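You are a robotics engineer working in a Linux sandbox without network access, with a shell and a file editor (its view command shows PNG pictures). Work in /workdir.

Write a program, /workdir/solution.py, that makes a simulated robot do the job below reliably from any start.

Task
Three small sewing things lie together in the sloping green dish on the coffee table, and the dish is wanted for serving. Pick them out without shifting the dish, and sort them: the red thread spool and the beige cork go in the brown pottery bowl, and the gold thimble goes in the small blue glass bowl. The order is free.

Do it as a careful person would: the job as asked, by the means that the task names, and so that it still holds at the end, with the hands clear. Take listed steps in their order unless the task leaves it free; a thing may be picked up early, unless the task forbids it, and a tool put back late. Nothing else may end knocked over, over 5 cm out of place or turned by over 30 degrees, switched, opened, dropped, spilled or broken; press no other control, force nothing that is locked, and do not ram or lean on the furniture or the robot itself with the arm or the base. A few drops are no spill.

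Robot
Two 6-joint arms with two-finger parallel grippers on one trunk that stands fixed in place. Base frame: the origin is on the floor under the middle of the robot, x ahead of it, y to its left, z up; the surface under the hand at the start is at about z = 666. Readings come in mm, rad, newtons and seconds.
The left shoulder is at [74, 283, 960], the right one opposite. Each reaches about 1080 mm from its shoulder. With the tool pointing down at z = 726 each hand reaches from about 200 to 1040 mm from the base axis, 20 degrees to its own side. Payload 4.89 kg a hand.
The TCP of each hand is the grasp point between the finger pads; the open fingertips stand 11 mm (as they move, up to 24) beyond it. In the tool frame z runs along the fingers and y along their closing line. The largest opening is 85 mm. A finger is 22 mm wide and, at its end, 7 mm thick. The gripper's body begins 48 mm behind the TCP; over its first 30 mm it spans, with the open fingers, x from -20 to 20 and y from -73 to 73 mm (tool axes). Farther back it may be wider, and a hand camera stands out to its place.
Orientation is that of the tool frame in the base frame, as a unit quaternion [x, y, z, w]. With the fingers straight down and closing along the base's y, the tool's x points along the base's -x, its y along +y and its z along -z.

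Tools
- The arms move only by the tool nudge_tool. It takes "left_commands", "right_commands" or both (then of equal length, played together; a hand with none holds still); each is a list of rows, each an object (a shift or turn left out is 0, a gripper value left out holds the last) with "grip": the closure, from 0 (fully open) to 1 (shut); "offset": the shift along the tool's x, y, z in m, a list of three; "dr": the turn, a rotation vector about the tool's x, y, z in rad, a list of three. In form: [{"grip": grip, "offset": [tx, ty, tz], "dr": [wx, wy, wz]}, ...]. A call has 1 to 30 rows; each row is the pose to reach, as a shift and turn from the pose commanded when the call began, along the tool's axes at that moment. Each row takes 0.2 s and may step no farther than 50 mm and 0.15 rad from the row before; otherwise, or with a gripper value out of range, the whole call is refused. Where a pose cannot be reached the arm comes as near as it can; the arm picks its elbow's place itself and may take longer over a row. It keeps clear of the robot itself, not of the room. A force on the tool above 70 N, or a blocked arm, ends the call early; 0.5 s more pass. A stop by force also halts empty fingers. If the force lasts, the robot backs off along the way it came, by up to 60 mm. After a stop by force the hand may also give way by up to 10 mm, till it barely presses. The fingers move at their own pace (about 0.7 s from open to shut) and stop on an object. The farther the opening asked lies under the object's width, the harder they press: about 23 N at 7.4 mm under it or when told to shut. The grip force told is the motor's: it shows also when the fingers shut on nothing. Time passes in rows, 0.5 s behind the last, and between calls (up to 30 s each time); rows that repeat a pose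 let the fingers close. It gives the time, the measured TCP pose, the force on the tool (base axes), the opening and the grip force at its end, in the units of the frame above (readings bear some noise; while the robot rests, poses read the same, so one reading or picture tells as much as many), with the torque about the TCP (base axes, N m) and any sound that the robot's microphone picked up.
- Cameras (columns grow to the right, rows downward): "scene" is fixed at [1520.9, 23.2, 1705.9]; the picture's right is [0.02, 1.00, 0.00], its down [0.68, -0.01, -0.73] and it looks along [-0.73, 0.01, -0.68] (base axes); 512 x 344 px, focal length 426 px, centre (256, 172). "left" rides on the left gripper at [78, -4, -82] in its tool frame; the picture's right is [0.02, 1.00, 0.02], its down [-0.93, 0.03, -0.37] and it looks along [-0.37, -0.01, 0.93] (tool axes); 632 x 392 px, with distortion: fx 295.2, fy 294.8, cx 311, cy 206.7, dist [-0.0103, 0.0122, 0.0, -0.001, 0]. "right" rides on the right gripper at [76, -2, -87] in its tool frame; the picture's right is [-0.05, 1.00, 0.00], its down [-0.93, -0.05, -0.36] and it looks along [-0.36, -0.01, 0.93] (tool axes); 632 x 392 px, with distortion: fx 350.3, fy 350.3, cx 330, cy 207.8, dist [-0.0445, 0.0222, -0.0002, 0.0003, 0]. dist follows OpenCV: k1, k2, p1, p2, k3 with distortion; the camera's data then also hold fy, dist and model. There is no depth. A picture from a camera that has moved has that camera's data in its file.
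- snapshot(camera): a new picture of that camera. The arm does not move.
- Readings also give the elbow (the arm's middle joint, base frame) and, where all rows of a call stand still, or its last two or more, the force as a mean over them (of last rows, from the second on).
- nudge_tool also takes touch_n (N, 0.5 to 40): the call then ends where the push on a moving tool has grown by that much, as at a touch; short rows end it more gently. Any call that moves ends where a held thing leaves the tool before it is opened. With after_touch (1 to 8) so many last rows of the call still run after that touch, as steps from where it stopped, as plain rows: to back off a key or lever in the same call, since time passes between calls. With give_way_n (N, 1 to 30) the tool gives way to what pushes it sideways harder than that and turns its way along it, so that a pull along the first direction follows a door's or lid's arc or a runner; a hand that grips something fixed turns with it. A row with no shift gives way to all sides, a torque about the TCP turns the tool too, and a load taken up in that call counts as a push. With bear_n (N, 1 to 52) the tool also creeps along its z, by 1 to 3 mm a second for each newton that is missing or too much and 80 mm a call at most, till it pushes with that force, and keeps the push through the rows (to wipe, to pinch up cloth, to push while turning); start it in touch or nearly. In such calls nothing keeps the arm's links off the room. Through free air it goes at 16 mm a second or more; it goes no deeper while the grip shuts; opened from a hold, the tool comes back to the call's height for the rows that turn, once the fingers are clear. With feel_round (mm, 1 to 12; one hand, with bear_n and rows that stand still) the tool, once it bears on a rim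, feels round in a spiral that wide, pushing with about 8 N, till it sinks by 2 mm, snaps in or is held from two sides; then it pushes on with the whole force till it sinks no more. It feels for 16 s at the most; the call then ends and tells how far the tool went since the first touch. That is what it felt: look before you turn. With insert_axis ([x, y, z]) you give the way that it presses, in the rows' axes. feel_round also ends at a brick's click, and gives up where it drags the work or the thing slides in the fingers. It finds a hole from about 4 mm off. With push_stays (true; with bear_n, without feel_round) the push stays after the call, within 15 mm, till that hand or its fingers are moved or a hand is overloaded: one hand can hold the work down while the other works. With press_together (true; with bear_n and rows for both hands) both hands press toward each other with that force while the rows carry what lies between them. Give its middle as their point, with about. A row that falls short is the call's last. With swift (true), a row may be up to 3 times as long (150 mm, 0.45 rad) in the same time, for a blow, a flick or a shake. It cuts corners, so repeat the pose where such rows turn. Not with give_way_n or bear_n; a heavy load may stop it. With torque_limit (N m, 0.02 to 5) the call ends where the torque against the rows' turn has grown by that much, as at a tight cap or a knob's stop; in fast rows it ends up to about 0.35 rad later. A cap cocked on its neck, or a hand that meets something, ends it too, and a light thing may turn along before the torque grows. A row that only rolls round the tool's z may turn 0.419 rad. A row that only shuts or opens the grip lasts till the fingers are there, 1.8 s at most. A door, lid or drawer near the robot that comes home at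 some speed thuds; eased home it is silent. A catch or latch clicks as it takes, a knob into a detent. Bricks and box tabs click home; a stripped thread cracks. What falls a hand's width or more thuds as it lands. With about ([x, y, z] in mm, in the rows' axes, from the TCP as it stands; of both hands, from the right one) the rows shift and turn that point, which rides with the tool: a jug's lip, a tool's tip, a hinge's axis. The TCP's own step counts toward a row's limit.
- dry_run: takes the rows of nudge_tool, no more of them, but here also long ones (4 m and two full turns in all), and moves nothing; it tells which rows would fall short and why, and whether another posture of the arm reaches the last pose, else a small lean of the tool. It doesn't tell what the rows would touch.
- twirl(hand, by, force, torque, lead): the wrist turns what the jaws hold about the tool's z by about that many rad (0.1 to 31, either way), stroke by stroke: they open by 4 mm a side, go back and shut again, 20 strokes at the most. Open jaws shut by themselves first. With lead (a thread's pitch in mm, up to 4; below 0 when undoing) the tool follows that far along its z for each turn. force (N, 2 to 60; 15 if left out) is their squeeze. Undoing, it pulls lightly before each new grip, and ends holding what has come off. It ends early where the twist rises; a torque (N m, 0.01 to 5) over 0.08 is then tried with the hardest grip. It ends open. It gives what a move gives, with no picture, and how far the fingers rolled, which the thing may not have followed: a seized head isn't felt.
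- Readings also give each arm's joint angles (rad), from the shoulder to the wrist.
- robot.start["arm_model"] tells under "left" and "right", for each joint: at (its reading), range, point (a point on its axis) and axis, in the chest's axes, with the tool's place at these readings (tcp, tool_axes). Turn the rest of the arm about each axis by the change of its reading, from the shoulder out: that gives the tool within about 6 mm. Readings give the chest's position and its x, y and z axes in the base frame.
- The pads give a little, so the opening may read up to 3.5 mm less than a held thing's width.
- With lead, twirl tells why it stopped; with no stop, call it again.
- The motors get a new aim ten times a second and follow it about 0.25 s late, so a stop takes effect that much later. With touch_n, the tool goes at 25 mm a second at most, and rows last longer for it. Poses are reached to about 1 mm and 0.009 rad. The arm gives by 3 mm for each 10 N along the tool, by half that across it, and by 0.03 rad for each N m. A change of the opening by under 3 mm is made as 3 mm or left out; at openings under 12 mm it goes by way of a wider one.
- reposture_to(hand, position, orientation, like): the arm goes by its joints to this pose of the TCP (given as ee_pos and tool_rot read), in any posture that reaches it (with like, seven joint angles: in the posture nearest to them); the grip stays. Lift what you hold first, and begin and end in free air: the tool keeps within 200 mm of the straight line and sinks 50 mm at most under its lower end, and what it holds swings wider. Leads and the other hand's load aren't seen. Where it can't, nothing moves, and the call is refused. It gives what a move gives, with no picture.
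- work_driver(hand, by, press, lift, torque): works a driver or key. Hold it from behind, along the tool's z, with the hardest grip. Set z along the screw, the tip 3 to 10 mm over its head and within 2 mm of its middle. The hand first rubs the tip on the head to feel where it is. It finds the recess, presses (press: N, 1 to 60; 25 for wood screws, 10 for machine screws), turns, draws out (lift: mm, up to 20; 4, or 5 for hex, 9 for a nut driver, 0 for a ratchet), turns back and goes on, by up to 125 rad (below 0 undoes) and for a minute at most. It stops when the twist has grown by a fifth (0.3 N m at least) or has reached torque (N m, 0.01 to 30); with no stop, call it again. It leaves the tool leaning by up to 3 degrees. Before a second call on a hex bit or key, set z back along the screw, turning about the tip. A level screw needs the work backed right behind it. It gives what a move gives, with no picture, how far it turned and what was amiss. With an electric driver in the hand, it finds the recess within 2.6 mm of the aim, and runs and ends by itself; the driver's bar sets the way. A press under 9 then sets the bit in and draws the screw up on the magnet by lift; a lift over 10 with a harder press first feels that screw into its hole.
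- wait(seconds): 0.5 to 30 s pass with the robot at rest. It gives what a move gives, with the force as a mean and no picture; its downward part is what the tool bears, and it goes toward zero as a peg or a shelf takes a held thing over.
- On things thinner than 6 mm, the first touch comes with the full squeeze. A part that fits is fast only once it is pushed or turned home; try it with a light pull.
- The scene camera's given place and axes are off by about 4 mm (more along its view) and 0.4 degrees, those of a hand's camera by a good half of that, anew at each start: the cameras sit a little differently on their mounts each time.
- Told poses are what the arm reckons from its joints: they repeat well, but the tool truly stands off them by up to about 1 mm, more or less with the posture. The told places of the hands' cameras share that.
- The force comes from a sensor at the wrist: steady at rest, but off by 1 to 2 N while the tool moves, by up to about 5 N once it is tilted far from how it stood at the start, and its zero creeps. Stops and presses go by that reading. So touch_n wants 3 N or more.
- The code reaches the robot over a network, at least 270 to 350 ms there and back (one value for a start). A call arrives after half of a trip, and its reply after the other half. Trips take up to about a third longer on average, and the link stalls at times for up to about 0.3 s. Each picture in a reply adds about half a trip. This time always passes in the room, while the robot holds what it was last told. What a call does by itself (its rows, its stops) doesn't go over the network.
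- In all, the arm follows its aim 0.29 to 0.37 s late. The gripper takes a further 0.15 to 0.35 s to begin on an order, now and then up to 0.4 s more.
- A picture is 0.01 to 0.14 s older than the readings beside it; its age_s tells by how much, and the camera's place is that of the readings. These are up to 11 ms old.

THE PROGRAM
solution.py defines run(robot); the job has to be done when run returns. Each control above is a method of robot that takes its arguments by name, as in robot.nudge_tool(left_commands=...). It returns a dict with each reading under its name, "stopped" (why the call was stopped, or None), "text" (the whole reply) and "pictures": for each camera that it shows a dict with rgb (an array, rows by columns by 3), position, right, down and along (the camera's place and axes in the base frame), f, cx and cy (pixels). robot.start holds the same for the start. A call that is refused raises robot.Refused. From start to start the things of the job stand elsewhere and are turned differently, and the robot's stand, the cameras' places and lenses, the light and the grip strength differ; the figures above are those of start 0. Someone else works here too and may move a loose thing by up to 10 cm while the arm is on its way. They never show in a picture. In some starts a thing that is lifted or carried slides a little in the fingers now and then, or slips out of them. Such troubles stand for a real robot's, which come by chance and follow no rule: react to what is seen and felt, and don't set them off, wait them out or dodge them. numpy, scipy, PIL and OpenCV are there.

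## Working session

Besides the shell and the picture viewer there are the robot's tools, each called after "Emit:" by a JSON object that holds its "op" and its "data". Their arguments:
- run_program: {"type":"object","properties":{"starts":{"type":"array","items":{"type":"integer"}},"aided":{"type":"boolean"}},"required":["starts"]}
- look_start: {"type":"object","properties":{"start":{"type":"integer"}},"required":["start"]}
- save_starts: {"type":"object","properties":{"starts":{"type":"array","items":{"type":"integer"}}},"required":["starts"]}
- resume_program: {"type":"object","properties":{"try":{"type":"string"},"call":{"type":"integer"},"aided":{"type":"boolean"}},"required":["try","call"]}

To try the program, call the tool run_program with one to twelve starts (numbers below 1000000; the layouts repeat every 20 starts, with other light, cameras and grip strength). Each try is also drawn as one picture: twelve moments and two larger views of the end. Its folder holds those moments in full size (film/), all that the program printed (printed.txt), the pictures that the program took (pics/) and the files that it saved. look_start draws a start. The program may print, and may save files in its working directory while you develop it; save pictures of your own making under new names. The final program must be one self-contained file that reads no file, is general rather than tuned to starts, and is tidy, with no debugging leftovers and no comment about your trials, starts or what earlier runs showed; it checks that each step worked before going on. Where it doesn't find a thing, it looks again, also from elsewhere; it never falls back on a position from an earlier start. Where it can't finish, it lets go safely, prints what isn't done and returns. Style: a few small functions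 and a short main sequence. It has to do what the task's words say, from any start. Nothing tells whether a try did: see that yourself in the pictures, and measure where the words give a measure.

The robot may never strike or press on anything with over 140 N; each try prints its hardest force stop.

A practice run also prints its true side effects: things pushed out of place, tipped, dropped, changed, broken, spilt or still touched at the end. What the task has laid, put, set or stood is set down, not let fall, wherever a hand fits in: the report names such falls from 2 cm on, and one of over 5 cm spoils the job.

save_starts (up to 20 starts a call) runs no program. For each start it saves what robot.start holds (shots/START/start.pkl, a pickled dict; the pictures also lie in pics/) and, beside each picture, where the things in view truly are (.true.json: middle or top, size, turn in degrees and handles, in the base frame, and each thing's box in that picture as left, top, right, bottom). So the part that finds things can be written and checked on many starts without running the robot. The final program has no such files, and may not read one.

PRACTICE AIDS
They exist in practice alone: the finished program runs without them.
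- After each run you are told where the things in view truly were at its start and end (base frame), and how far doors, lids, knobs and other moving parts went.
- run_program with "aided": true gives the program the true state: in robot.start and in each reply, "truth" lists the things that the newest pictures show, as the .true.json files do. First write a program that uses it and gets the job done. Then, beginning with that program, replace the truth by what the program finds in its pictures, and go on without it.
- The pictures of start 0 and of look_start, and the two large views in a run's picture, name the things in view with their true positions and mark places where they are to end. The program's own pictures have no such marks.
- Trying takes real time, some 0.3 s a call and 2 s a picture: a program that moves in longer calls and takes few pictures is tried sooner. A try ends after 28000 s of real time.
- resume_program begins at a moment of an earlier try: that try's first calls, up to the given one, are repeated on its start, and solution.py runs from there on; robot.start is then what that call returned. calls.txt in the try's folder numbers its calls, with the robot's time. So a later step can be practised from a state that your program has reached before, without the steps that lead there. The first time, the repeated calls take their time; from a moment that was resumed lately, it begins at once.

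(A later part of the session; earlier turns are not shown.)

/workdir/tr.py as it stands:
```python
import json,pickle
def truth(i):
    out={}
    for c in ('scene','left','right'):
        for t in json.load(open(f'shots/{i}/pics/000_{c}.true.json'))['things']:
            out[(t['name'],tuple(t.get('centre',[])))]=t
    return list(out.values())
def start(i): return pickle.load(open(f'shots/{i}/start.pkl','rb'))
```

```bash
cd /workdir; python3 -c "
from tr import *
import numpy as np
for i in range(20):
    T={t['name']:t for t in truth(i)}
    s=str(i)
    if 'glazed dish' in T:
        D=T['glazed dish'];c=np.array(D['centre']);a=np.radians(D['yaw']);R=np.array([[np.cos(a),np.sin(a)],[-np.sin(a),np.cos(a)]]);z0=D['foot_top_z'][0]
        s+=' z0 %d yaw %d'%(z0,D['yaw'])
        for n in ('table lamp','table lamp switch','cork','thread spool','thimble'):
            if n in T:
                t=T[n];s+=' | %s %s'%(n[-6:],np.round(R@(np.array(t['centre'])-c)[:2]).astype(int))+(' z%s y%d t%d'%((np.array(t['foot_top_z'])-z0).astype(int),t['yaw'],t['tilt']) if 'size' in t else '')
    print(s)
print(set(t['name'] for i in range(20) for t in truth(i)))
"
python3 -c "
from PIL import Image
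import pickle
for j in range(0,20,5):
    W=Image.new('RGB',(632*2,392*5))
    for i in range(j,j+5):
        d=pickle.load(open(f'shots/{i}/start.pkl','rb'))
        for k,c in enumerate(('left','right')):
            W.paste(Image.fromarray(d['pictures'][c]['rgb']),(k*632,(i-j)*392))
    W.save(f'/tmp/h{j}.png')
"
```

```text
0 z0 666 yaw 176 | e lamp [  44 -218] z[  0 454] y176 t0 | switch [  -6 -126] | cork [ -4 -17] z[ 9 38] y176 t0 |  spool [ 0 18] z[ 9 53] y174 t0 | himble [20 -7] z[ 4 30] y58 t96
1 z0 670 yaw 91 | cork [ -5 -18] z[ 8 38] y89 t0 |  spool [-1 18] z[ 8 53] y90 t0 | himble [18  0] z[ 1 31] y-174 t96
2
3 z0 606 yaw 94 | e lamp [  39 -196] z[  0 410] y94 t0 | switch [  -6 -113] | cork [ -9 -16] z[ 7 34] y178 t0 |  spool [5 7] z[ 4 57] y99 t50 | himble [19  1] z[ 3 26] y-157 t96
4
5
6 z0 602 yaw 88 | e lamp [  39 -196] z[  0 408] y88 t0 | switch [  -6 -112] | cork [ -8 -16] z[ 8 34] y43 t0 |  spool [-4 11] z[ 6 57] y88 t35 | himble [15 -9] z[ 1 29] y154 t96
7 z0 597 yaw 94 | cork [ -9 -16] z[ 8 34] y85 t0 |  spool [-3 17] z[ 7 55] y98 t18 | himble [ 13 -10] z[ 1 31] y154 t96
8 z0 633 yaw 90 | cork [-15 -15] z[ 9 37] y104 t0 |  spool [-1 17] z[ 9 52] y90 t0 | himble [ 11 -11] z[ 4 30] y-60 t96
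9 z0 654 yaw 96 | e lamp [  43 -215] z[  0 447] y96 t0 | switch [  -6 -123] | cork [ -4 -17] z[ 8 38] y96 t0 |  spool [-1 17] z[ 8 52] y94 t0 | himble [15 -4] z[ 3 31] y177 t96
10 z0 601 yaw 88 | switch [  -6 -112] | cork [ -8 -17] z[ 8 34] y48 t0 |  spool [5 7] z[ 5 57] y88 t46 | himble [12 -5] z[ 2 28] y-165 t95
11 z0 644 yaw 94 | switch [  -7 -122] | cork [-14 -14] z[ 9 38] y125 t0 |  spool [-2 18] z[ 9 52] y91 t0 | himble [ 11 -13] z[ 1 34] y-30 t96
12 z0 642 yaw -1 | e lamp [  40 -214] z[  0 444] y-1 t0 | cork [-14 -14] z[ 8 37] y-59 t0 |  spool [ 0 17] z[ 8 52] y-2 t0 | himble [19 -4] z[ 3 28] y95 t96
13 z0 582 yaw 86 | switch [  -6 -110] | cork [ -9 -17] z[ 8 34] y-94 t0 |  spool [20 10] z[ 6 44] y11 t77 | himble [ 16 -11] z[ 1 29] y151 t96
14 z0 641 yaw 84 | e lamp [  43 -212] z[  0 441] y84 t0 | switch [  -5 -121] | cork [-14 -14] z[ 8 37] y-6 t0 |  spool [-2 17] z[ 8 52] y82 t0 | himble [18 -6] z[ 3 31] y-177 t97
15 z0 665 yaw 85 | cork [ -7 -17] z[ 8 38] y88 t0 |  spool [-1 18] z[ 8 53] y85 t0 | himble [13 -4] z[ 2 32] y162 t96
16
17 z0 660 yaw 0 | e lamp [  44 -216] z[  0 452] y0 t0 | switch [  -6 -124] | cork [ -8 -17] z[ 8 38] y5 t0 |  spool [-1 18] z[ 8 53] y0 t0 | himble [15 -3] z[ 1 34] y93 t96
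18 z0 654 yaw 1 | e lamp [  41 -217] z[  0 451] y1 t0 | switch [  -8 -124] | cork [ -6 -17] z[ 9 38] y-79 t0 |  spool [-1 18] z[ 9 53] y1 t0 | himble [14 -3] z[ 4 41] y49 t68
19 z0 614 yaw 87 | switch [  -7 -115] | cork [ -9 -17] z[ 8 35] y-19 t0 |  spool [13 13] z[ 3 54] y92 t66 | himble [13 -8] z[ 1 30] y151 t96
{'pebble', 'reading glasses', 'thread spool', 'table lamp', 'glazed dish', 'tea light bowl', 'cork', 'thimble', 'candlestick', 'table lamp switch', 'porridge bowl'}
```

View /tmp/h0.png

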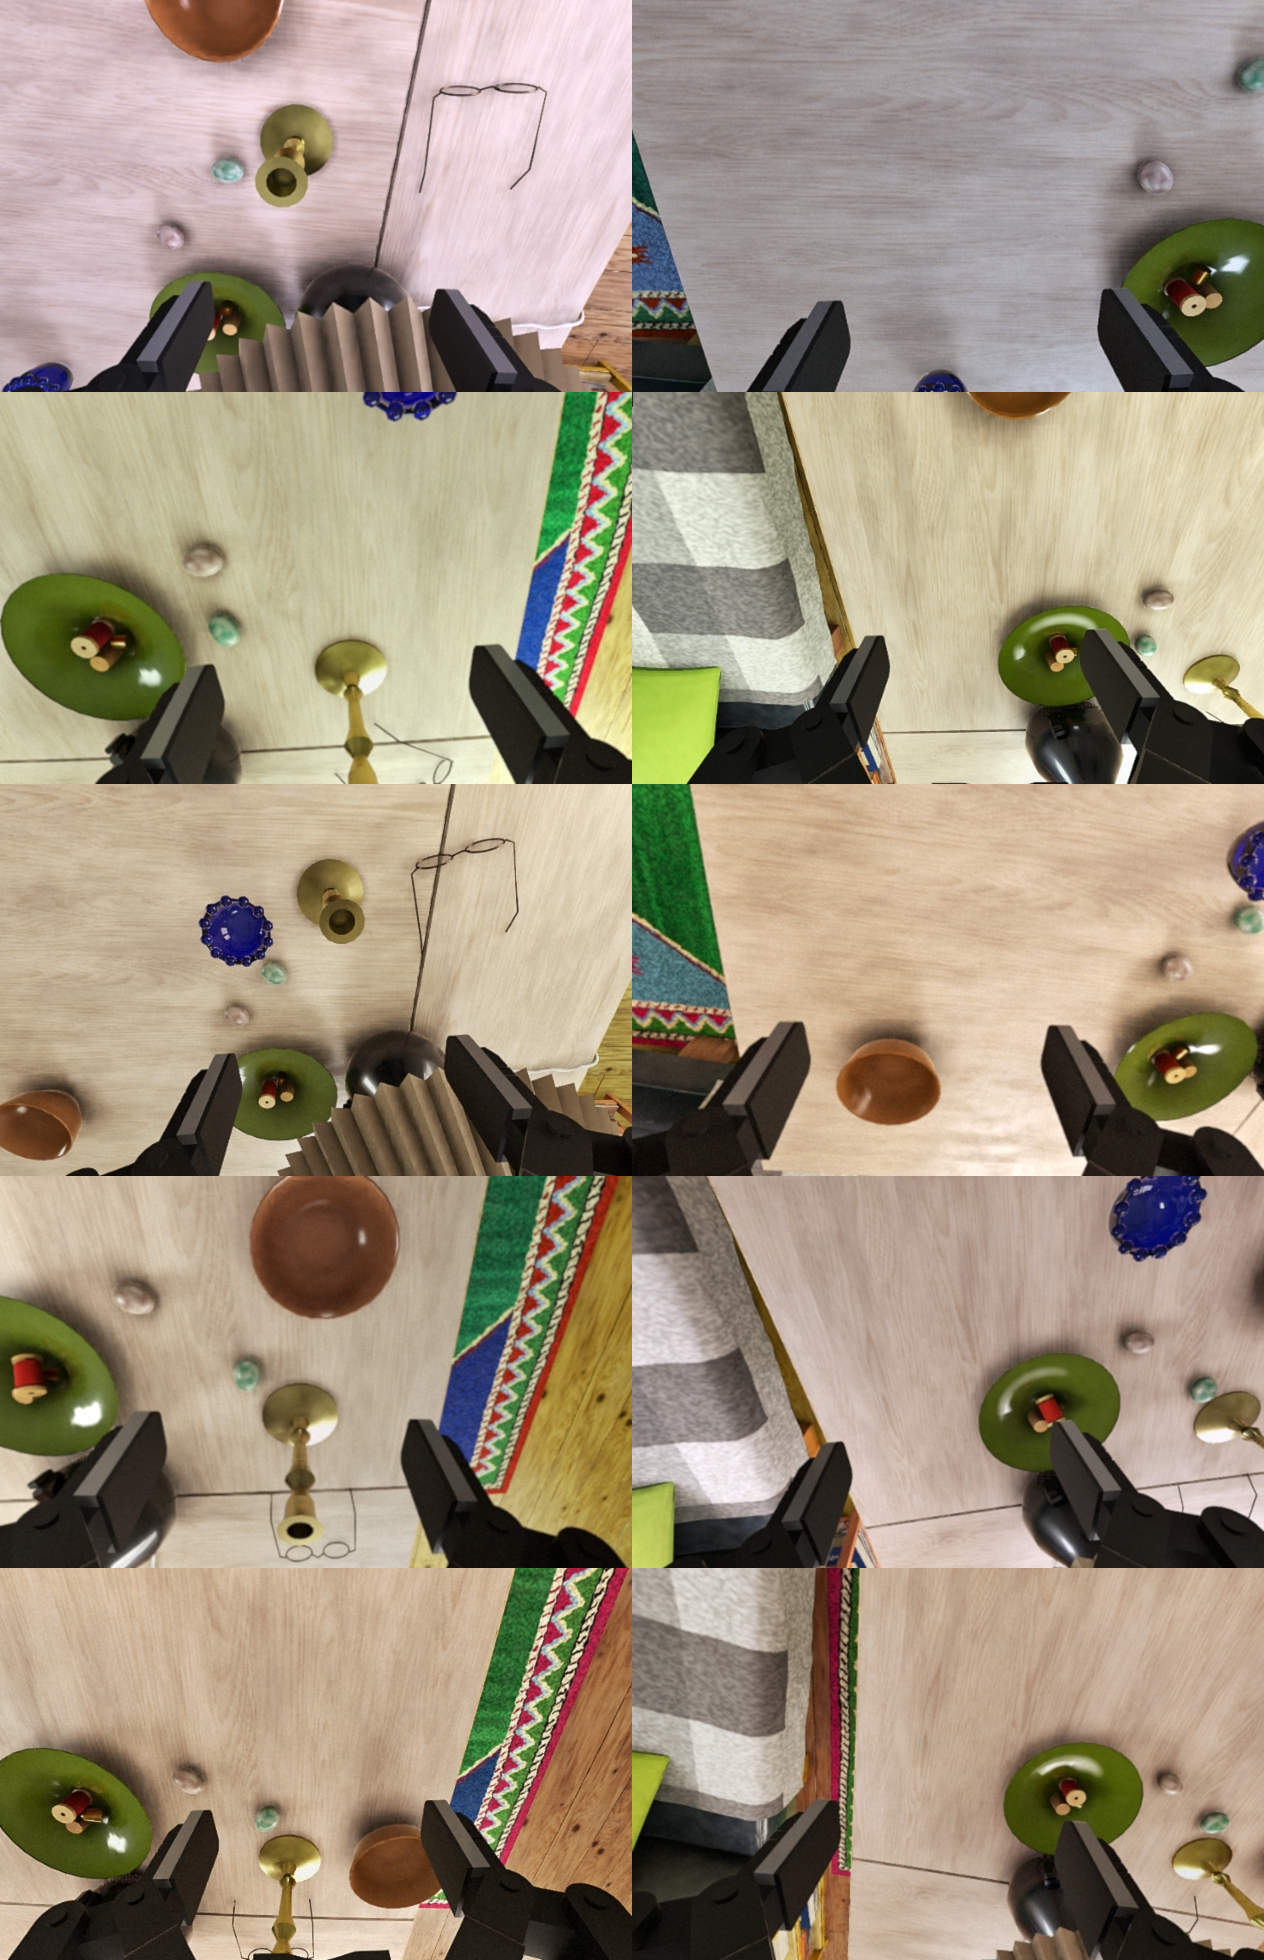

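View /tmp/h10.png

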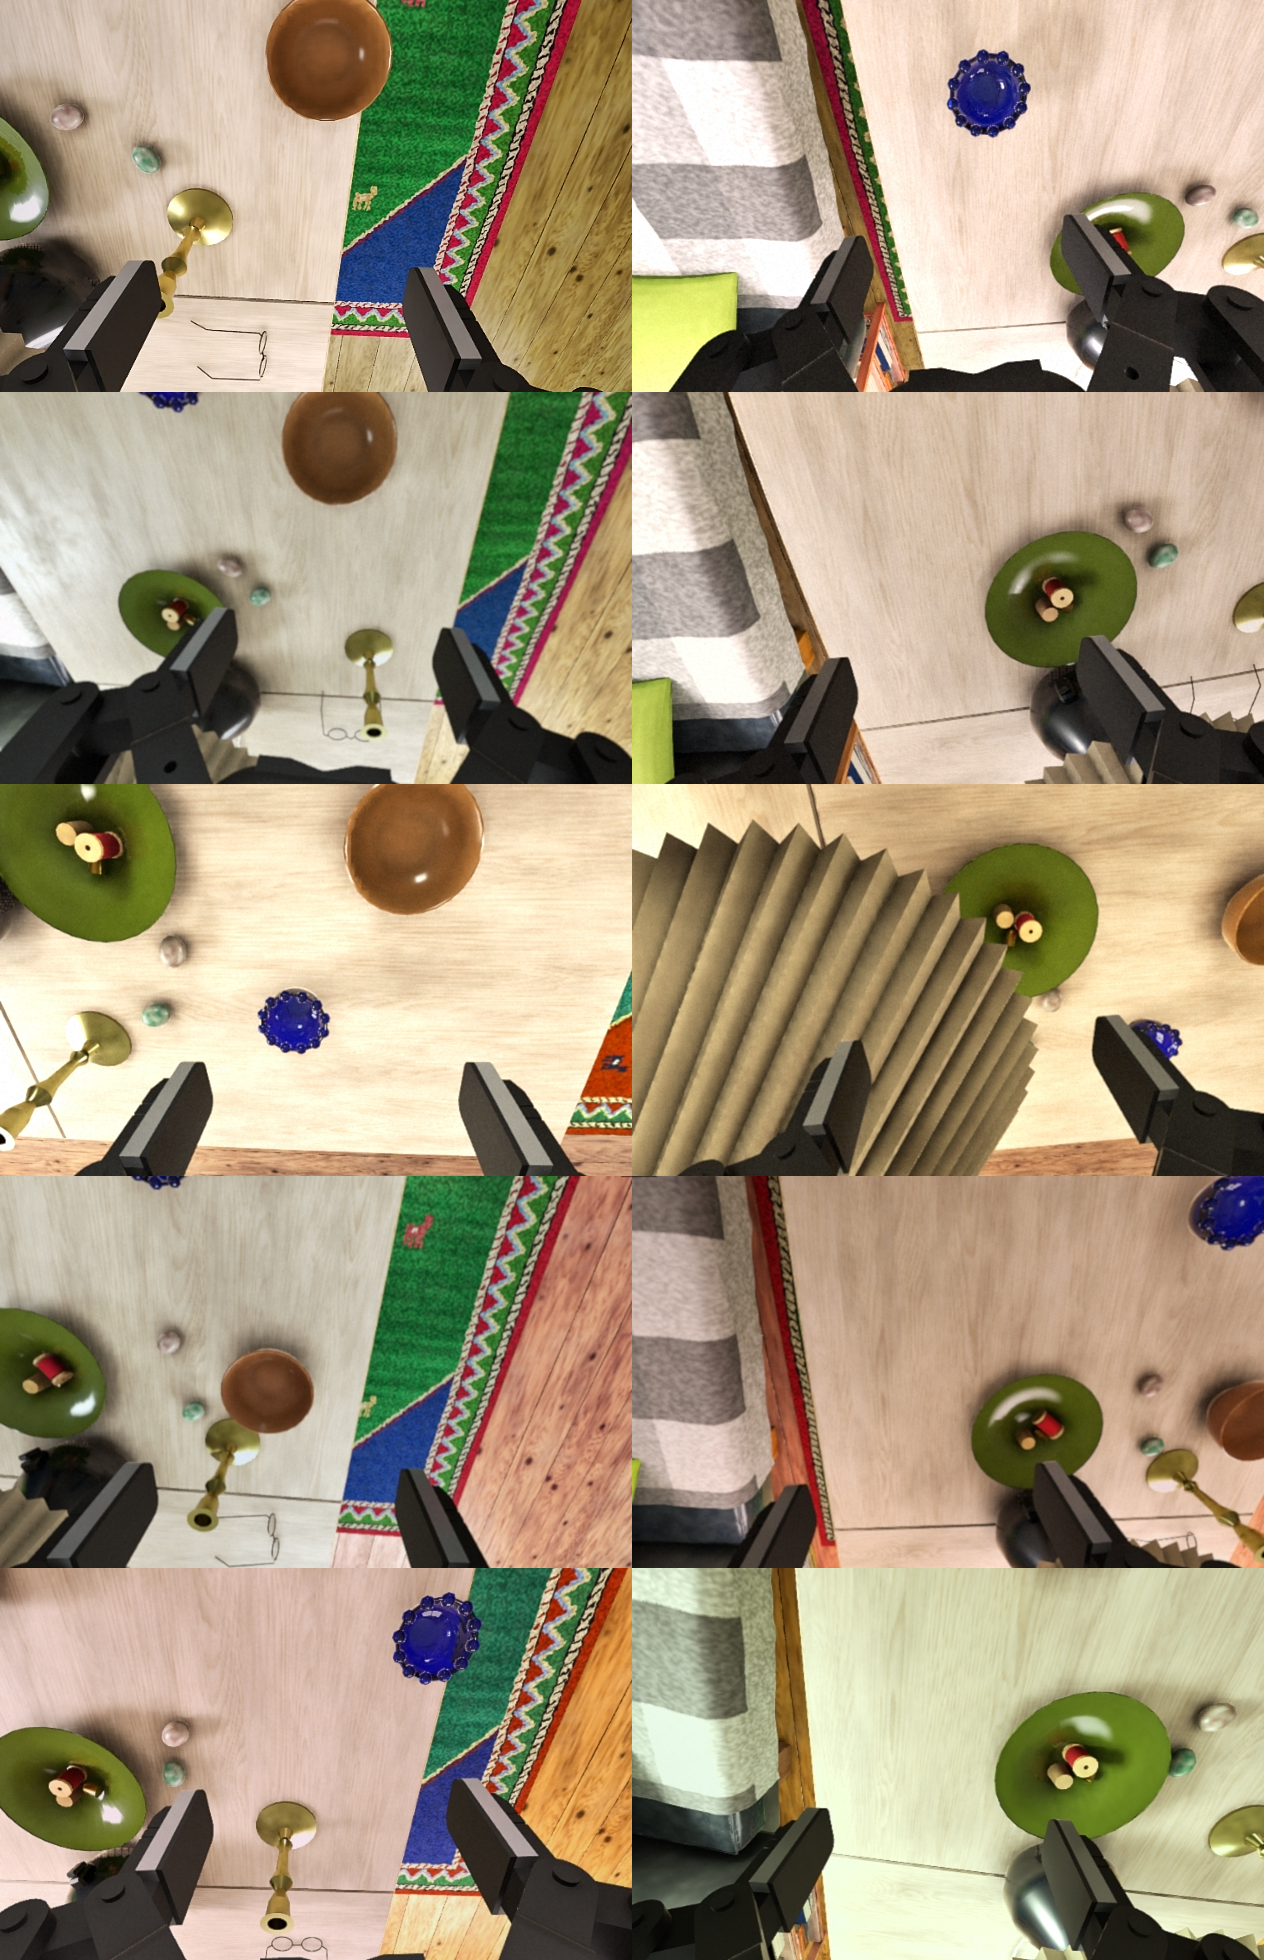

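```bash
cd /workdir; cat > ov.py <<'E'
from tr import *
import numpy as np,cv2
from scipy.spatial.transform import Rotation as Ro
def proj(p,X):
    X=np.asarray(X,float)-p['position'];z=X@p['along'];x=X@p['right']/z;y=X@p['down']/z
    if 'dist' in p:
        k1,k2,p1,p2,k3=p['dist'];r=x*x+y*y;g=1+k1*r+k2*r*r
        x,y=x*g+2*p1*x*y+p2*(r+2*x*x),y*g+p1*(r+2*y*y)+2*p2*x*y
    return np.stack([p['f']*x+p['cx'],p.get('fy',p['f'])*y+p['cy']],-1)
if __name__=='__main__':
  outs=[]
  for i,h,ax in((11,'left',0),(15,'left',0),(10,'left',0),(6,'left',0),(4,'left',1),(12,'left',1)):
    d=start(i);p=d['pictures']['scene'];R=Ro.from_quat(d[h+'_tool_rot']).as_matrix();t=np.array(d[h+'_ee_pos'])
    S=2.0*np.dot(t-p['position'],p['along'])/p['f']*0.8
    im=cv2.resize((255*(p['rgb']/255)**.55).astype(np.uint8),None,fx=S,fy=S,interpolation=cv2.INTER_CUBIC)
    im=cv2.copyMakeBorder(im,500,500,500,500,0)
    def P(a,z):
        v=np.zeros(3);v[ax]=a;v[2]=z
        return tuple((proj(p,t+R@v)*S+500).astype(int))
    for a in range(-100,101,50): cv2.line(im,P(a,0),P(a,-300),(255,0,0),1)
    for z in range(-300,1,50): cv2.line(im,P(-100,z),P(100,z),(255,255,0),1)
    c=P(0,-130);outs.append(im[c[1]-330:c[1]+270,c[0]-260:c[0]+260])
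  cv2.imwrite('/tmp/a.png',np.vstack([np.hstack(outs[:3]),np.hstack(outs[3:])])[...,::-1])
  outs=[]
  for i in (0,2,9,13,12,6):
    d=start(i);p=d['pictures']['scene'];T={t['name']:t for t in truth(i)}
    im=cv2.resize(p['rgb'],None,fx=2,fy=2,interpolation=cv2.INTER_CUBIC);im=cv2.copyMakeBorder(im,500,500,500,500,0)
    if 'table lamp' not in T: i=17;d=start(i);p=d['pictures']['scene'];T={t['name']:t for t in truth(i)};im=cv2.resize(p['rgb'],None,fx=2,fy=2,interpolation=cv2.INTER_CUBIC);im=cv2.copyMakeBorder(im,500,500,500,500,0)
    L=T['table lamp'];s=L['size'][2]/454;a=np.linspace(0,6.3,100)
    for r,z in((190,230),(45,454),(85,70)):
        X=np.c_[L['centre'][0]+s*r*np.cos(a),L['centre'][1]+s*r*np.sin(a),0*a+L['foot_top_z'][0]+z*s]
        cv2.polylines(im,[(proj(p,X)*2+500).astype(np.int32)],False,(255,0,255),1)
    c=(proj(p,L['centre'])*2+500).astype(int);outs.append(im[c[1]-260:c[1]+260,c[0]-260:c[0]+260])
  cv2.imwrite('/tmp/b.png',np.vstack([np.hstack(outs[:3]),np.hstack(outs[3:])])[...,::-1])
E
python3 ov.py
```

```text
(no output)
```

View /tmp/a.png

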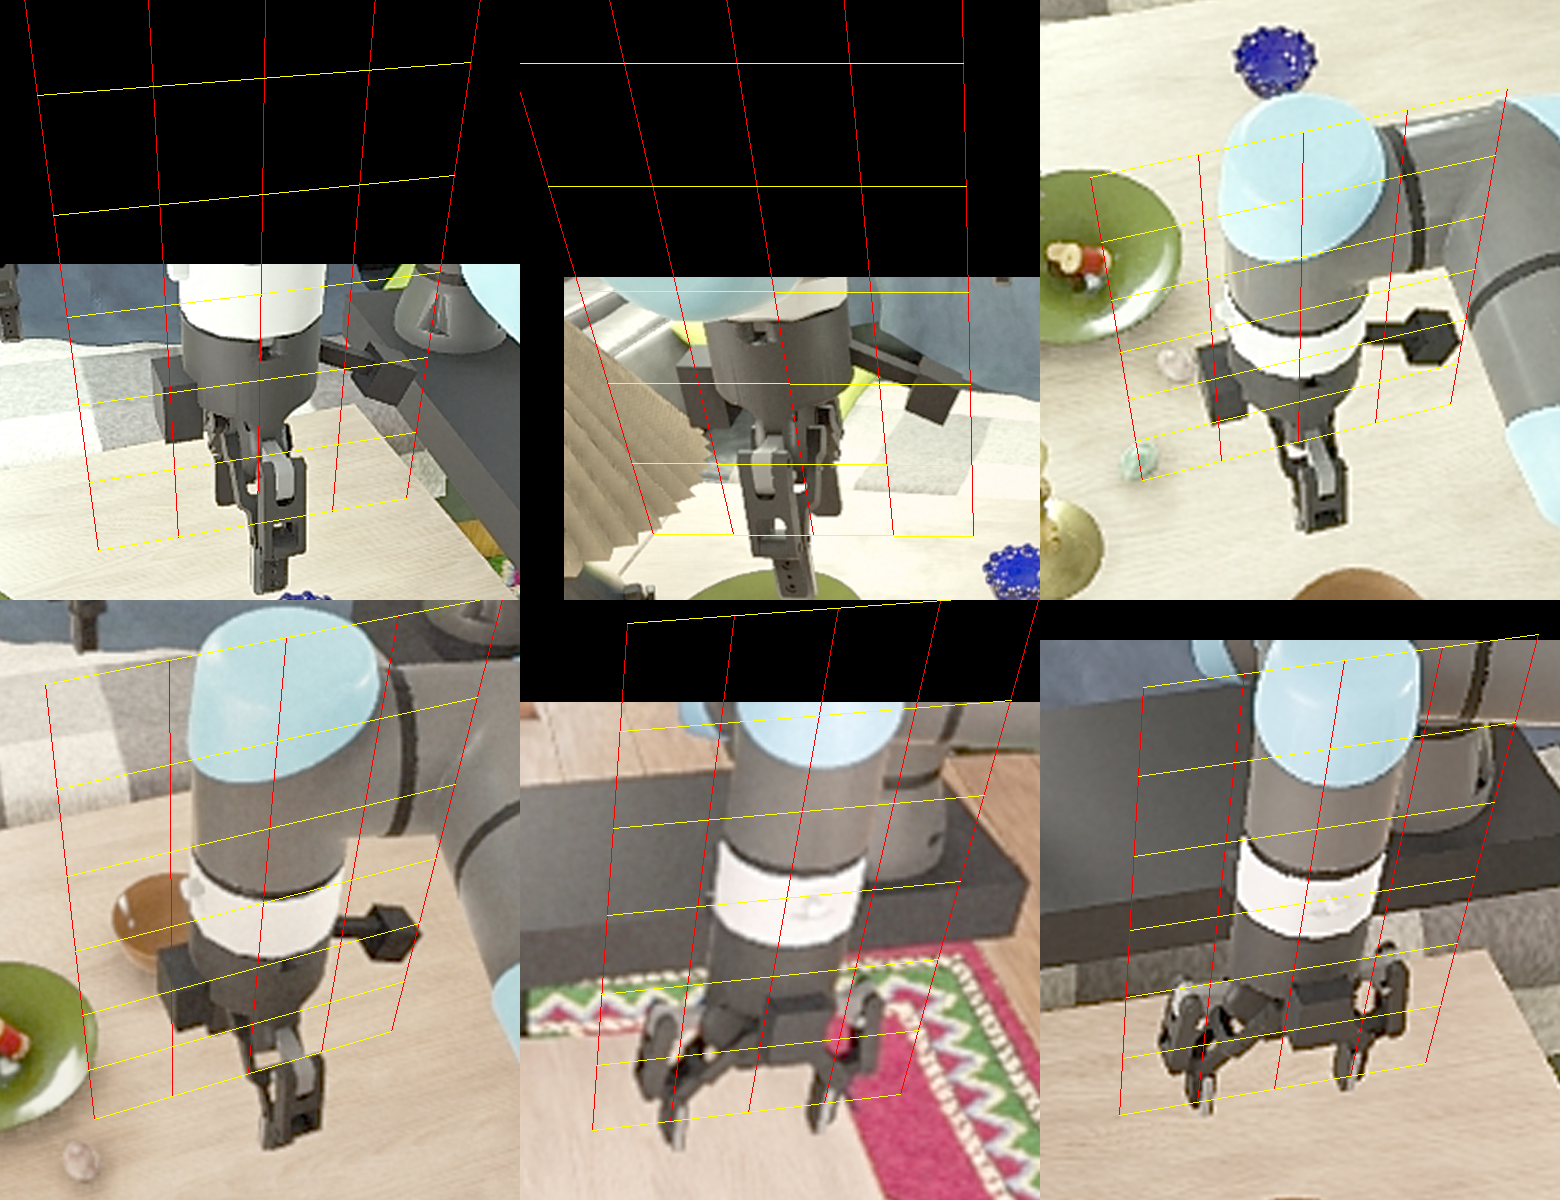

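View /tmp/b.png

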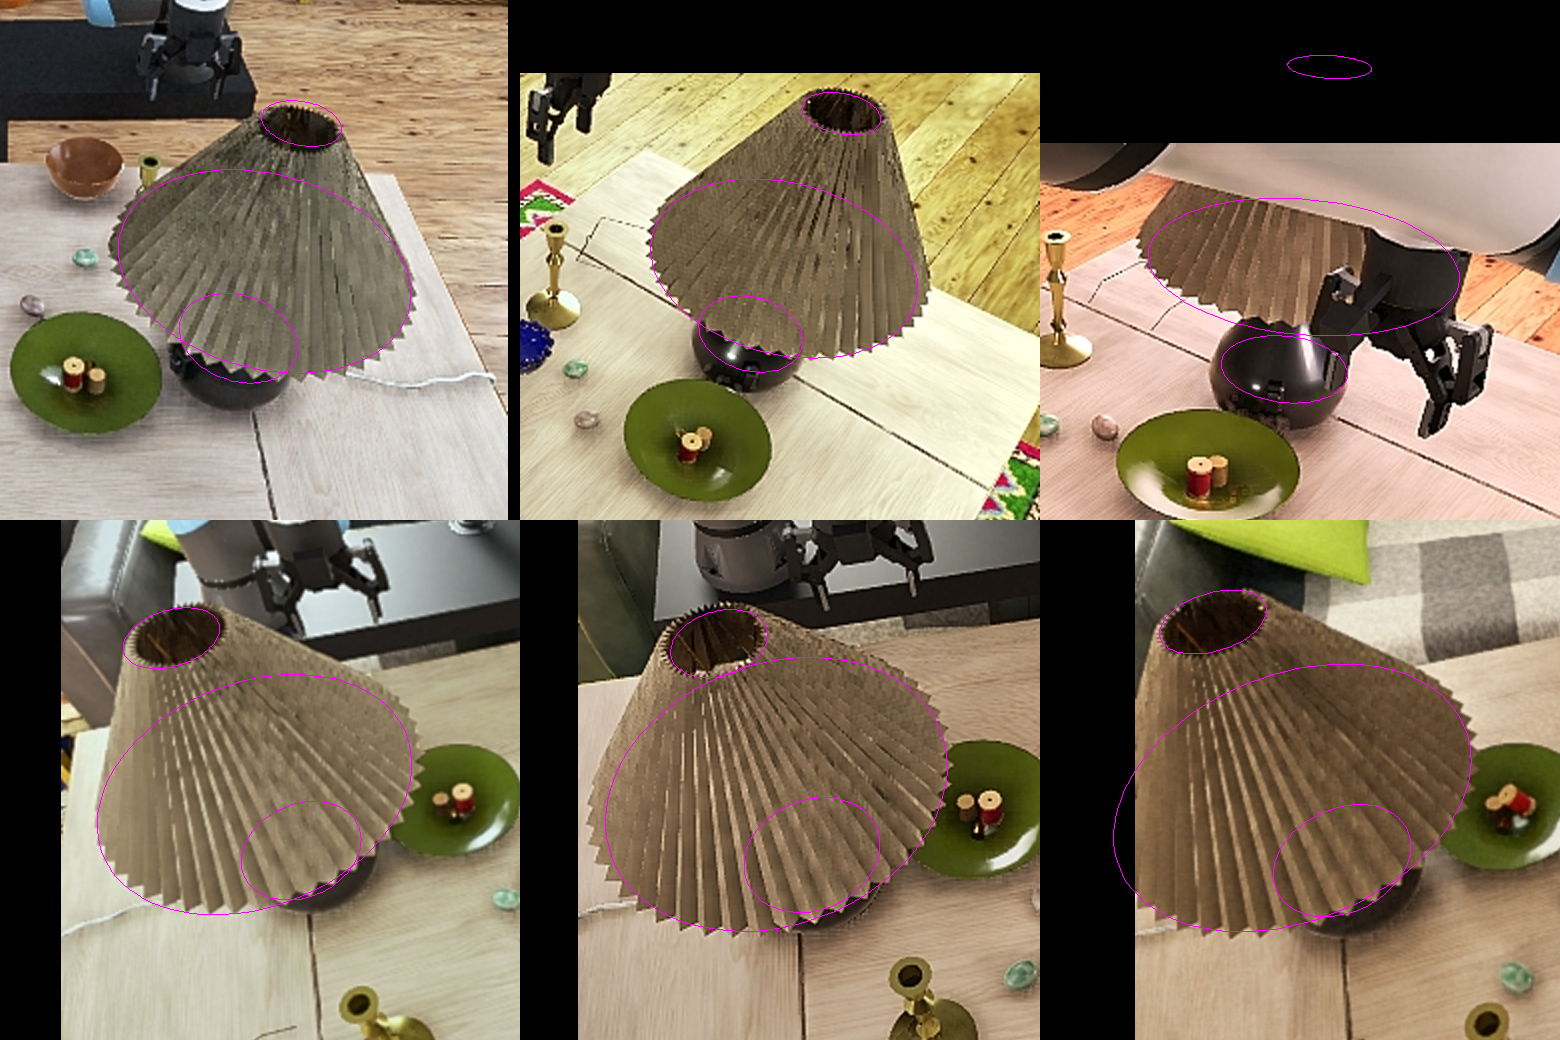

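```bash
cd /workdir; cat > solution.py <<'E'
import numpy as np, pickle, time
from scipy.spatial.transform import Rotation as Rot
DOWN=Rot.from_quat([0,1,0,0])
def rot(p):
    p=np.atleast_2d(p)
    return Rot.from_rotvec(np.c_[-p[:,5],p[:,4],0*p[:,0]])*Rot.from_euler('z',p[:,3:4])*DOWN
def pose_of(s,h):
    R=Rot.from_quat(s[h+'_tool_rot']);b=-R.as_matrix()[:,2]
    t=b[:2]/np.sinc(np.arccos(min(b[2],1))/np.pi)
    y=(Rot.from_rotvec([t[1],-t[0],0])*R*DOWN.inv()).as_rotvec()[2]
    return np.r_[s[h+'_ee_pos'],y,t]
def run(robot):
    s=robot.start;log=[]
    def go(**g):
        nonlocal s
        a={h:pose_of(s,h) for h in g}
        n=int(max(max(np.linalg.norm((g[h]-a[h])[:3])/40,np.linalg.norm((g[h]-a[h])[3:])/.12) for h in g))+1
        k={}
        for h in g:
            P=np.linspace(a[h],g[h],n+1)[1:];R0=rot(a[h])[0].inv()
            k[h+'_commands']=[dict(offset=(R0.apply(p[:3]-a[h][:3])/1000).tolist(),dr=(R0*rot(p)[0]).as_rotvec().tolist()) for p in P]
        t=time.time()
        if not log: print('DRY',robot.dry_run(**k))
        s=robot.nudge_tool(**k);print(n,time.time()-t,s['text'],list(s['pictures']));log.append(s)
    go(**{h:np.r_[s[h+'_ee_pos'][:2],1230,0,0,0] for h in('left','right')})
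    for x,y in((600,270),(660,270),(630,320)):
        go(left=np.array([x,y,1230,-np.pi/2,0,0]),right=np.array([x,-y,1230,np.pi/2,0,0]))
        for h in('left','right'):
            if h not in s['pictures']:
                t=time.time();r=robot.snapshot(camera=h);print(time.time()-t,r['text'],list(r));log.append(r)
    pickle.dump(log,open('log.pkl','wb'))
E
```

```text
(no output)
```

Emit:
{"op": "run_program", "data": {"starts": [0,1,12], "aided": true}}

```text
start 0: the program ran to its end; ended at 12 s after 11 calls; force stops 0; side effects: none; picture: runs/002_start0/film.png
truly, at the start (base frame, mm): thread spool middle [747.0, 155.0, 697.0], turned 174.0 degrees; porridge bowl middle [282.0, 216.0, 699.0], turned 104.0 degrees; cork middle [753.0, 190.0, 690.0], turned 176.0 degrees; thimble middle [729.0, 181.0, 683.0], turned 58.0 degrees; tea light bowl middle [904.0, -164.0, 695.0], turned -62.0 degrees; candlestick middle [448.0, 296.0, 762.0], turned 172.0 degrees; pebble middle [487.0, 201.0, 680.0], turned -92.0 degrees; table lamp middle [719.0, 394.0, 893.0], turned 176.0 degrees; pebble middle [594.0, 104.0, 680.0], turned -137.0 degrees; reading glasses middle [441.0, 538.0, 685.0], turned -86.0 degrees; table lamp switch middle [763.0, 298.0, 737.0], turned to -0.0 degrees (shut 0.0, open 20.0); glazed dish middle [748.0, 173.0, 690.0], turned 176.0 degrees
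truly, at the end (base frame, mm): thread spool middle [747.0, 155.0, 697.0], turned 174.0 degrees; porridge bowl middle [282.0, 216.0, 699.0], turned 104.0 degrees; cork middle [753.0, 190.0, 690.0], turned 176.0 degrees; thimble middle [729.0, 181.0, 683.0], turned 58.0 degrees; tea light bowl middle [904.0, -164.0, 695.0], turned -62.0 degrees
truly, parts that move: table lamp switch turns from 0 (shut) to 20 (open) degrees: -0 at the start, -0 to -0 on the way, -0 at the end
 [0.03, 0.152, 0.0, 1.185, 1.335, 1.569, -1.541]
right_elbow: [124.0, -411.1, 1379.9]
left joints allow a turn about the tool's z of: [1.396, -4.538]
right joints allow a turn about the tool's z of: [4.538, -1.396]
chest position: [-0.3, -0.2, 959.9]
chest axes: [[1.0, 0.0, 0.0], [0.0, 1.0, 0.0], [0.0, 0.0, 1.0]] []
1.377164602279663 taken ['stopped', 'text', 'taken', 'truth', 'pictures']
1.4572913646697998 taken ['stopped', 'text', 'taken', 'truth', 'pictures']
2 2.3409860134124756 time_s: 8.8
left_ee_pos: [659.7, 271.1, 1230.7]
left_tool_rot: [0.705, 0.71, 0.001, 0.001]
left_wrist_force: [-0.3, 0.0, 0.6]
left_torque: [0.01, -0.04, 0.0]
left_opening: 85.2
left_grasp_force: 0.1
left_joint angles: [0.024, 0.3, 0.0, 0.997, 1.299, 1.571, -1.539]
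left_elbow: [185.0, 410.0, 1366.1]
right_ee_pos: [659.5, -269.8, 1230.7]
right_tool_rot: [-0.707, 0.708, 0.001, -0.001]
right_wrist_force: [-0.7, -0.2, 0.7]
right_torque: [0.02, -0.08, 0.0]
right_opening: 85.2
right_grasp_force: 0.0
right_joint angles: [0.026, 0.305, 0.0, 0.988, 1.29, 1.569, -1.543]
right_elbow: [187.2, -410.1, 1365.0]
left joints allow a turn about the tool's z of: [1.396, -4.538]
right joints allow a turn about the tool's z of: [4.538, -1.396]
chest position: [-0.5, -0.2, 959.9]
chest axes: [[1.0, 0.0, 0.0002], [0.0, 1.0, 0.0], [-0.0002, 0.0, 1.0]] []
1.1353797912597656 taken ['stopped', 'text', 'taken', 'truth', 'pictures']
1.5053646564483643 taken ['stopped', 'text', 'taken', 'truth', 'pictures']
2 2.6222620010375977 time_s: 11.1
left_ee_pos: [630.8, 319.6, 1229.6]
left_tool_rot: [0.708, 0.706, 0.001, 0.002]
left_wrist_force: [0.1, -0.3, -0.3]
left_torque: [0.04, -0.02, 0.03]
left_opening: 85.2
left_grasp_force: 0.0
left_joint angles: [-0.061, 0.194, 0.0, 1.133, 1.332, 1.567, -1.634]
left_elbow: [142.0, 417.9, 1377.0]
right_ee_pos: [630.1, -319.8, 1229.2]
right_tool_rot: [-0.707, 0.708, 0.002, 0.001]
right_wrist_force: [0.4, -0.4, 0.0]
right_torque: [0.06, 0.07, -0.02]
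right_opening: 85.2
right_grasp_force: 0.0
right_joint angles: [-0.061, 0.195, 0.0, 1.131, 1.325, 1.567, -1.63]
right_elbow: [143.2, -418.0, 1377.0]
left joints allow a turn about the tool's z of: [1.396, -4.538]
right joints allow a turn about the tool's z of: [4.538, -1.396]
chest position: [-0.1, -0.2, 959.9]
chest axes: [[1.0, 0.0, -0.0002], [0.0, 1.0, 0.0], [0.0002, 0.0, 1.0]] []
1.1310338973999023 taken ['stopped', 'text', 'taken', 'truth', 'pictures']
1.7781200408935547 taken ['stopped', 'text', 'taken', 'truth', 'pictures']

start 1: the program ran to its end; ended at 13 s after 11 calls; force stops 0; side effects: none; picture: runs/002_start1/film.png
truly, at the start (base frame, mm): thread spool middle [782.0, -153.0, 700.0], turned 90.0 degrees; porridge bowl middle [371.0, -248.0, 702.0], turned 8.0 degrees; cork middle [818.0, -157.0, 693.0], turned 89.0 degrees; thimble middle [800.0, -134.0, 686.0], turned -174.0 degrees; tea light bowl middle [529.0, 222.0, 698.0], turned -138.0 degrees; pebble middle [701.0, 0.0, 684.0], turned 91.0 degrees; candlestick middle [883.0, 159.0, 765.0], turned 76.0 degrees; pebble middle [796.0, 4.0, 684.0], turned -156.0 degrees; glazed dish middle [800.0, -152.0, 694.0], turned 91.0 degrees
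truly, at the end (base frame, mm): thread spool middle [782.0, -153.0, 700.0], turned 90.0 degrees; porridge bowl middle [371.0, -248.0, 702.0], turned 8.0 degrees; cork middle [818.0, -157.0, 693.0], turned 89.0 degrees; thimble middle [800.0, -134.0, 686.0], turned -174.0 degrees; tea light bowl middle [529.0, 222.0, 698.0], turned -138.0 degrees
5, 0.0, 1.185, 1.335, 1.573, -1.541]
right_elbow: [122.8, -411.2, 1379.9]
left joints allow a turn about the tool's z of: [1.396, -4.538]
right joints allow a turn about the tool's z of: [4.538, -1.396]
chest position: [-0.4, 0.0, 960.0]
chest axes: [[1.0, 0.0, 0.0001], [0.0, 1.0, 0.0], [-0.0001, 0.0, 1.0]] []
2.0996367931365967 taken ['stopped', 'text', 'taken', 'truth', 'pictures']
1.7756879329681396 taken ['stopped', 'text', 'taken', 'truth', 'pictures']
2 2.2811532020568848 time_s: 8.9
left_ee_pos: [659.6, 269.6, 1230.3]
left_tool_rot: [0.707, 0.707, 0.001, -0.001]
left_wrist_force: [-0.1, 0.0, 0.1]
left_torque: [0.01, -0.01, 0.01]
left_opening: 85.1
left_grasp_force: 0.1
left_joint angles: [0.028, 0.302, 0.0, 0.993, 1.297, 1.574, -1.543]
left_elbow: [186.0, 409.1, 1366.0]
right_ee_pos: [660.5, -270.2, 1230.3]
right_tool_rot: [-0.707, 0.707, 0.003, 0.001]
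right_wrist_force: [0.1, -0.3, -0.8]
right_torque: [0.04, 0.02, -0.01]
right_opening: 85.1
right_grasp_force: 0.1
right_joint angles: [0.024, 0.305, 0.0, 0.99, 1.292, 1.566, -1.546]
right_elbow: [186.9, -410.1, 1365.0]
left joints allow a turn about the tool's z of: [1.396, -4.538]
right joints allow a turn about the tool's z of: [4.538, -1.396]
chest position: [-0.3, 0.0, 960.0]
chest axes: [[1.0, 0.0, 0.0001], [0.0, 1.0, 0.0001], [-0.0001, -0.0001, 1.0]] []
1.1002898216247559 taken ['stopped', 'text', 'taken', 'truth', 'pictures']
1.5377328395843506 taken ['stopped', 'text', 'taken', 'truth', 'pictures']
2 3.0410659313201904 time_s: 11.4
left_ee_pos: [630.8, 319.5, 1229.6]
left_tool_rot: [0.707, 0.707, 0.002, 0.001]
left_wrist_force: [-0.3, 0.0, 0.2]
left_torque: [0.02, -0.04, 0.01]
left_opening: 85.1
left_grasp_force: 0.1
left_joint angles: [-0.059, 0.195, 0.0, 1.133, 1.33, 1.573, -1.628]
left_elbow: [142.9, 418.0, 1377.1]
right_ee_pos: [629.9, -319.2, 1229.9]
right_tool_rot: [0.708, -0.707, 0.001, -0.001]
right_wrist_force: [0.5, 0.0, -0.2]
right_torque: [0.0, 0.09, 0.0]
right_opening: 85.1
right_grasp_force: 0.1
right_joint angles: [-0.059, 0.194, 0.0, 1.133, 1.33, 1.571, -1.63]
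right_elbow: [142.1, -418.0, 1377.3]
left joints allow a turn about the tool's z of: [1.396, -4.538]
right joints allow a turn about the tool's z of: [4.538, -1.396]
chest position: [-0.3, 0.0, 960.0]
chest axes: [[1.0, 0.0, -0.0001], [0.0, 1.0, 0.0], [0.0001, 0.0, 1.0]] []
1.1698851585388184 taken ['stopped', 'text', 'taken', 'truth', 'pictures']
1.3397643566131592 taken ['stopped', 'text', 'taken', 'truth', 'pictures']

start 12: the program ran to its end; ended at 14 s after 11 calls; force stops 0; side effects: none; picture: runs/002_start12/film.png
truly, at the start (base frame, mm): thread spool middle [484.0, -152.0, 672.0], turned -2.0 degrees; porridge bowl middle [498.0, 186.0, 673.0], turned 180.0 degrees; cork middle [470.0, -183.0, 665.0], turned -59.0 degrees; thimble middle [503.0, -173.0, 658.0], turned 95.0 degrees; tea light bowl middle [706.0, 52.0, 669.0], turned -170.0 degrees; table lamp middle [520.0, -384.0, 864.0], turned -1.0 degrees; glazed dish middle [484.0, -169.0, 666.0], turned -1.0 degrees; pebble middle [619.0, -107.0, 655.0], turned -11.0 degrees
truly, at the end (base frame, mm): thread spool middle [484.0, -152.0, 672.0], turned -2.0 degrees; porridge bowl middle [498.0, 186.0, 673.0], turned 180.0 degrees; cork middle [470.0, -183.0, 665.0], turned -59.0 degrees; thimble middle [503.0, -173.0, 658.0], turned 95.0 degrees; tea light bowl middle [706.0, 52.0, 669.0], turned -170.0 degrees
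5, 0.0, 1.187, 1.337, 1.574, -1.541]
right_elbow: [123.0, -411.0, 1380.2]
left joints allow a turn about the tool's z of: [1.396, -4.538]
right joints allow a turn about the tool's z of: [4.538, -1.396]
chest position: [-0.2, -0.1, 960.0]
chest axes: [[1.0, 0.0001, 0.0002], [-0.0001, 1.0, 0.0], [-0.0002, 0.0, 1.0]] []
1.5586581230163574 taken ['stopped', 'text', 'taken', 'truth', 'pictures']
1.4289124011993408 taken ['stopped', 'text', 'taken', 'truth', 'pictures']
2 3.1950020790100098 time_s: 9.8
left_ee_pos: [659.4, 270.0, 1230.8]
left_tool_rot: [0.709, 0.705, 0.002, -0.002]
left_wrist_force: [0.2, -0.2, 0.1]
left_torque: [0.02, 0.03, 0.01]
left_opening: 85.2
left_grasp_force: 0.1
left_joint angles: [0.028, 0.3, 0.0, 0.993, 1.295, 1.576, -1.546]
left_elbow: [186.1, 408.9, 1366.1]
right_ee_pos: [659.3, -269.9, 1231.4]
right_tool_rot: [-0.707, 0.707, 0.001, 0.002]
right_wrist_force: [0.4, -0.1, -0.3]
right_torque: [0.02, 0.04, 0.0]
right_opening: 85.2
right_grasp_force: 0.2
right_joint angles: [0.024, 0.3, 0.0, 0.995, 1.295, 1.567, -1.546]
right_elbow: [184.9, -410.0, 1366.0]
left joints allow a turn about the tool's z of: [1.396, -4.538]
right joints allow a turn about the tool's z of: [4.538, -1.396]
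chest position: [0.0, -0.1, 960.0]
chest axes: [[1.0, 0.0, -0.0001], [0.0, 1.0, 0.0], [0.0001, 0.0, 1.0]] []
1.3789327144622803 taken ['stopped', 'text', 'taken', 'truth', 'pictures']
1.6123652458190918 taken ['stopped', 'text', 'taken', 'truth', 'pictures']
2 2.674410343170166 time_s: 12.4
left_ee_pos: [630.3, 319.7, 1229.0]
left_tool_rot: [0.706, 0.708, -0.002, 0.001]
left_wrist_force: [0.0, -0.2, 0.1]
left_torque: [0.03, -0.03, 0.01]
left_opening: 85.2
left_grasp_force: 0.0
left_joint angles: [-0.061, 0.195, 0.0, 1.131, 1.326, 1.566, -1.628]
left_elbow: [143.0, 418.1, 1377.2]
right_ee_pos: [630.2, -320.3, 1229.5]
right_tool_rot: [-0.707, 0.707, -0.001, -0.002]
right_wrist_force: [0.5, 0.1, -0.2]
right_torque: [-0.03, 0.08, 0.0]
right_opening: 85.2
right_grasp_force: 0.1
right_joint angles: [-0.059, 0.195, 0.0, 1.129, 1.325, 1.574, -1.63]
right_elbow: [142.9, -418.0, 1377.0]
left joints allow a turn about the tool's z of: [1.396, -4.538]
right joints allow a turn about the tool's z of: [4.538, -1.396]
chest position: [0.1, -0.1, 960.0]
chest axes: [[1.0, 0.0, -0.0003], [0.0, 1.0, 0.0], [0.0003, 0.0, 1.0]] []
1.4090802669525146 taken ['stopped', 'text', 'taken', 'truth', 'pictures']
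1.5639841556549072 taken ['stopped', 'text', 'taken', 'truth', 'pictures']
```

```bash
cd /workdir; ls runs/002_start0 runs/002_start0/pics; head -c 700 runs/002_start0/printed.txt; echo; cut -c1-200 runs/002_start0/calls.txt; python3 -c "
import pickle,numpy as np,cv2
rows=[]
for i in (0,1,12):
    L=pickle.load(open(f'runs/002_start{i}/log.pkl','rb'))
    P=[p for r in L for p in r['pictures'].values()]
    rows.append(np.hstack([P[0]['rgb'],P[1]['rgb']]))
print([k for k in L[0]], L[0].get('truth'))
cv2.imwrite('/tmp/a.png',np.vstack(rows)[...,::-1])
"
```

```text
runs/002_start0:
calls.txt
film
film.png
log.pkl
pics
printed.txt
solution.py

runs/002_start0/pics:
000_left.json
000_left.png
000_right.json
000_right.png
000_scene.json
000_scene.png
005_left.json
005_left.png
006_right.json
006_right.png
008_left.json
008_left.png
009_right.json
009_right.png
011_left.json
011_left.png
013_right.json
013_right.png
DRY {'stopped': None, 'text': 'every row is in reach', 'every row is in reach': '', 'truth': [{'name': 'thread spool', 'centre': [747.0, 155.0, 697.0], 'size': [30.0, 30.0, 45.0], 'yaw': 174.0, 'tilt': 0, 'foot_top_z': [675.0, 719.0]}, {'name': 'porridge bowl', 'centre': [282.0, 216.0, 699.0], 'size': [144.0, 144.0, 66.0], 'yaw': 104.0, 'tilt': 0, 'foot_top_z': [666.0, 732.0]}, {'name': 'cork', 'centre': [753.0, 190.0, 690.0], 'size': [28.0, 28.0, 30.0], 'yaw': 176.0, 'tilt': 0, 'foot_top_z': [675.0, 704.0]}, {'name': 'thimble', 'centre': [729.0, 181.0, 683.0], 'size': [20.0, 20.0, 24.0], 'yaw': 58.0, 'tilt': 96, 'foot_top_z': [670.0, 696.0]}, {'name': 'tea light bowl', 'centre': [904.0, -16
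1 0.3 s dry_run
2 2.6 s nudge_tool
3 6.5 s nudge_tool
4 6.8 s snapshot
5 7.4 s snapshot
6 8.8 s nudge_tool
7 9.1 s snapshot
8 9.6 s snapshot
9 11.1 s nudge_tool
10 11.5 s snapshot
11 12.0 s snapshot
['stopped', 'text', 'time_s', 'left_ee_pos', 'left_tool_rot', 'left_wrist_force', 'left_torque', 'left_opening', 'left_grasp_force', 'left_joint angles', 'left_elbow', 'right_ee_pos', 'right_tool_rot', 'right_wrist_force', 'right_torque', 'right_opening', 'right_grasp_force', 'right_joint angles', 'right_elbow', "left joints allow a turn about the tool's z of", "right joints allow a turn about the tool's z of", 'chest position', 'chest axes', 'truth', 'pictures'] [{'name': 'thread spool', 'centre': [484.0, -152.0, 672.0], 'size': [29.0, 29.0, 44.0], 'yaw': -2.0, 'tilt': 0, 'foot_top_z': [650.0, 694.0]}, {'name': 'porridge bowl', 'centre': [498.0, 186.0, 673.0], 'size': [135.0, 135.0, 62.0], 'yaw': 180.0, 'tilt': 0, 'foot_top_z': [642.0, 703.0]}, {'name': 'cork', 'centre': [470.0, -183.0, 665.0], 'size': [27.0, 27.0, 29.0], 'yaw': -59.0, 'tilt': 0, 'foot_top_z': [650.0, 679.0]}, {'name': 'thimble', 'centre': [503.0, -173.0, 658.0], 'size': [19.0, 19.0, 21.0], 'yaw': 95.0, 'tilt': 96, 'foot_top_z': [645.0, 670.0]}, {'name': 'tea light bowl', 'centre': [706.0, 52.0, 669.0], 'size': [87.0, 83.0, 55.0], 'yaw': -170.0, 'tilt': 0, 'foot_top_z': [642.0, 696.0]}]
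```

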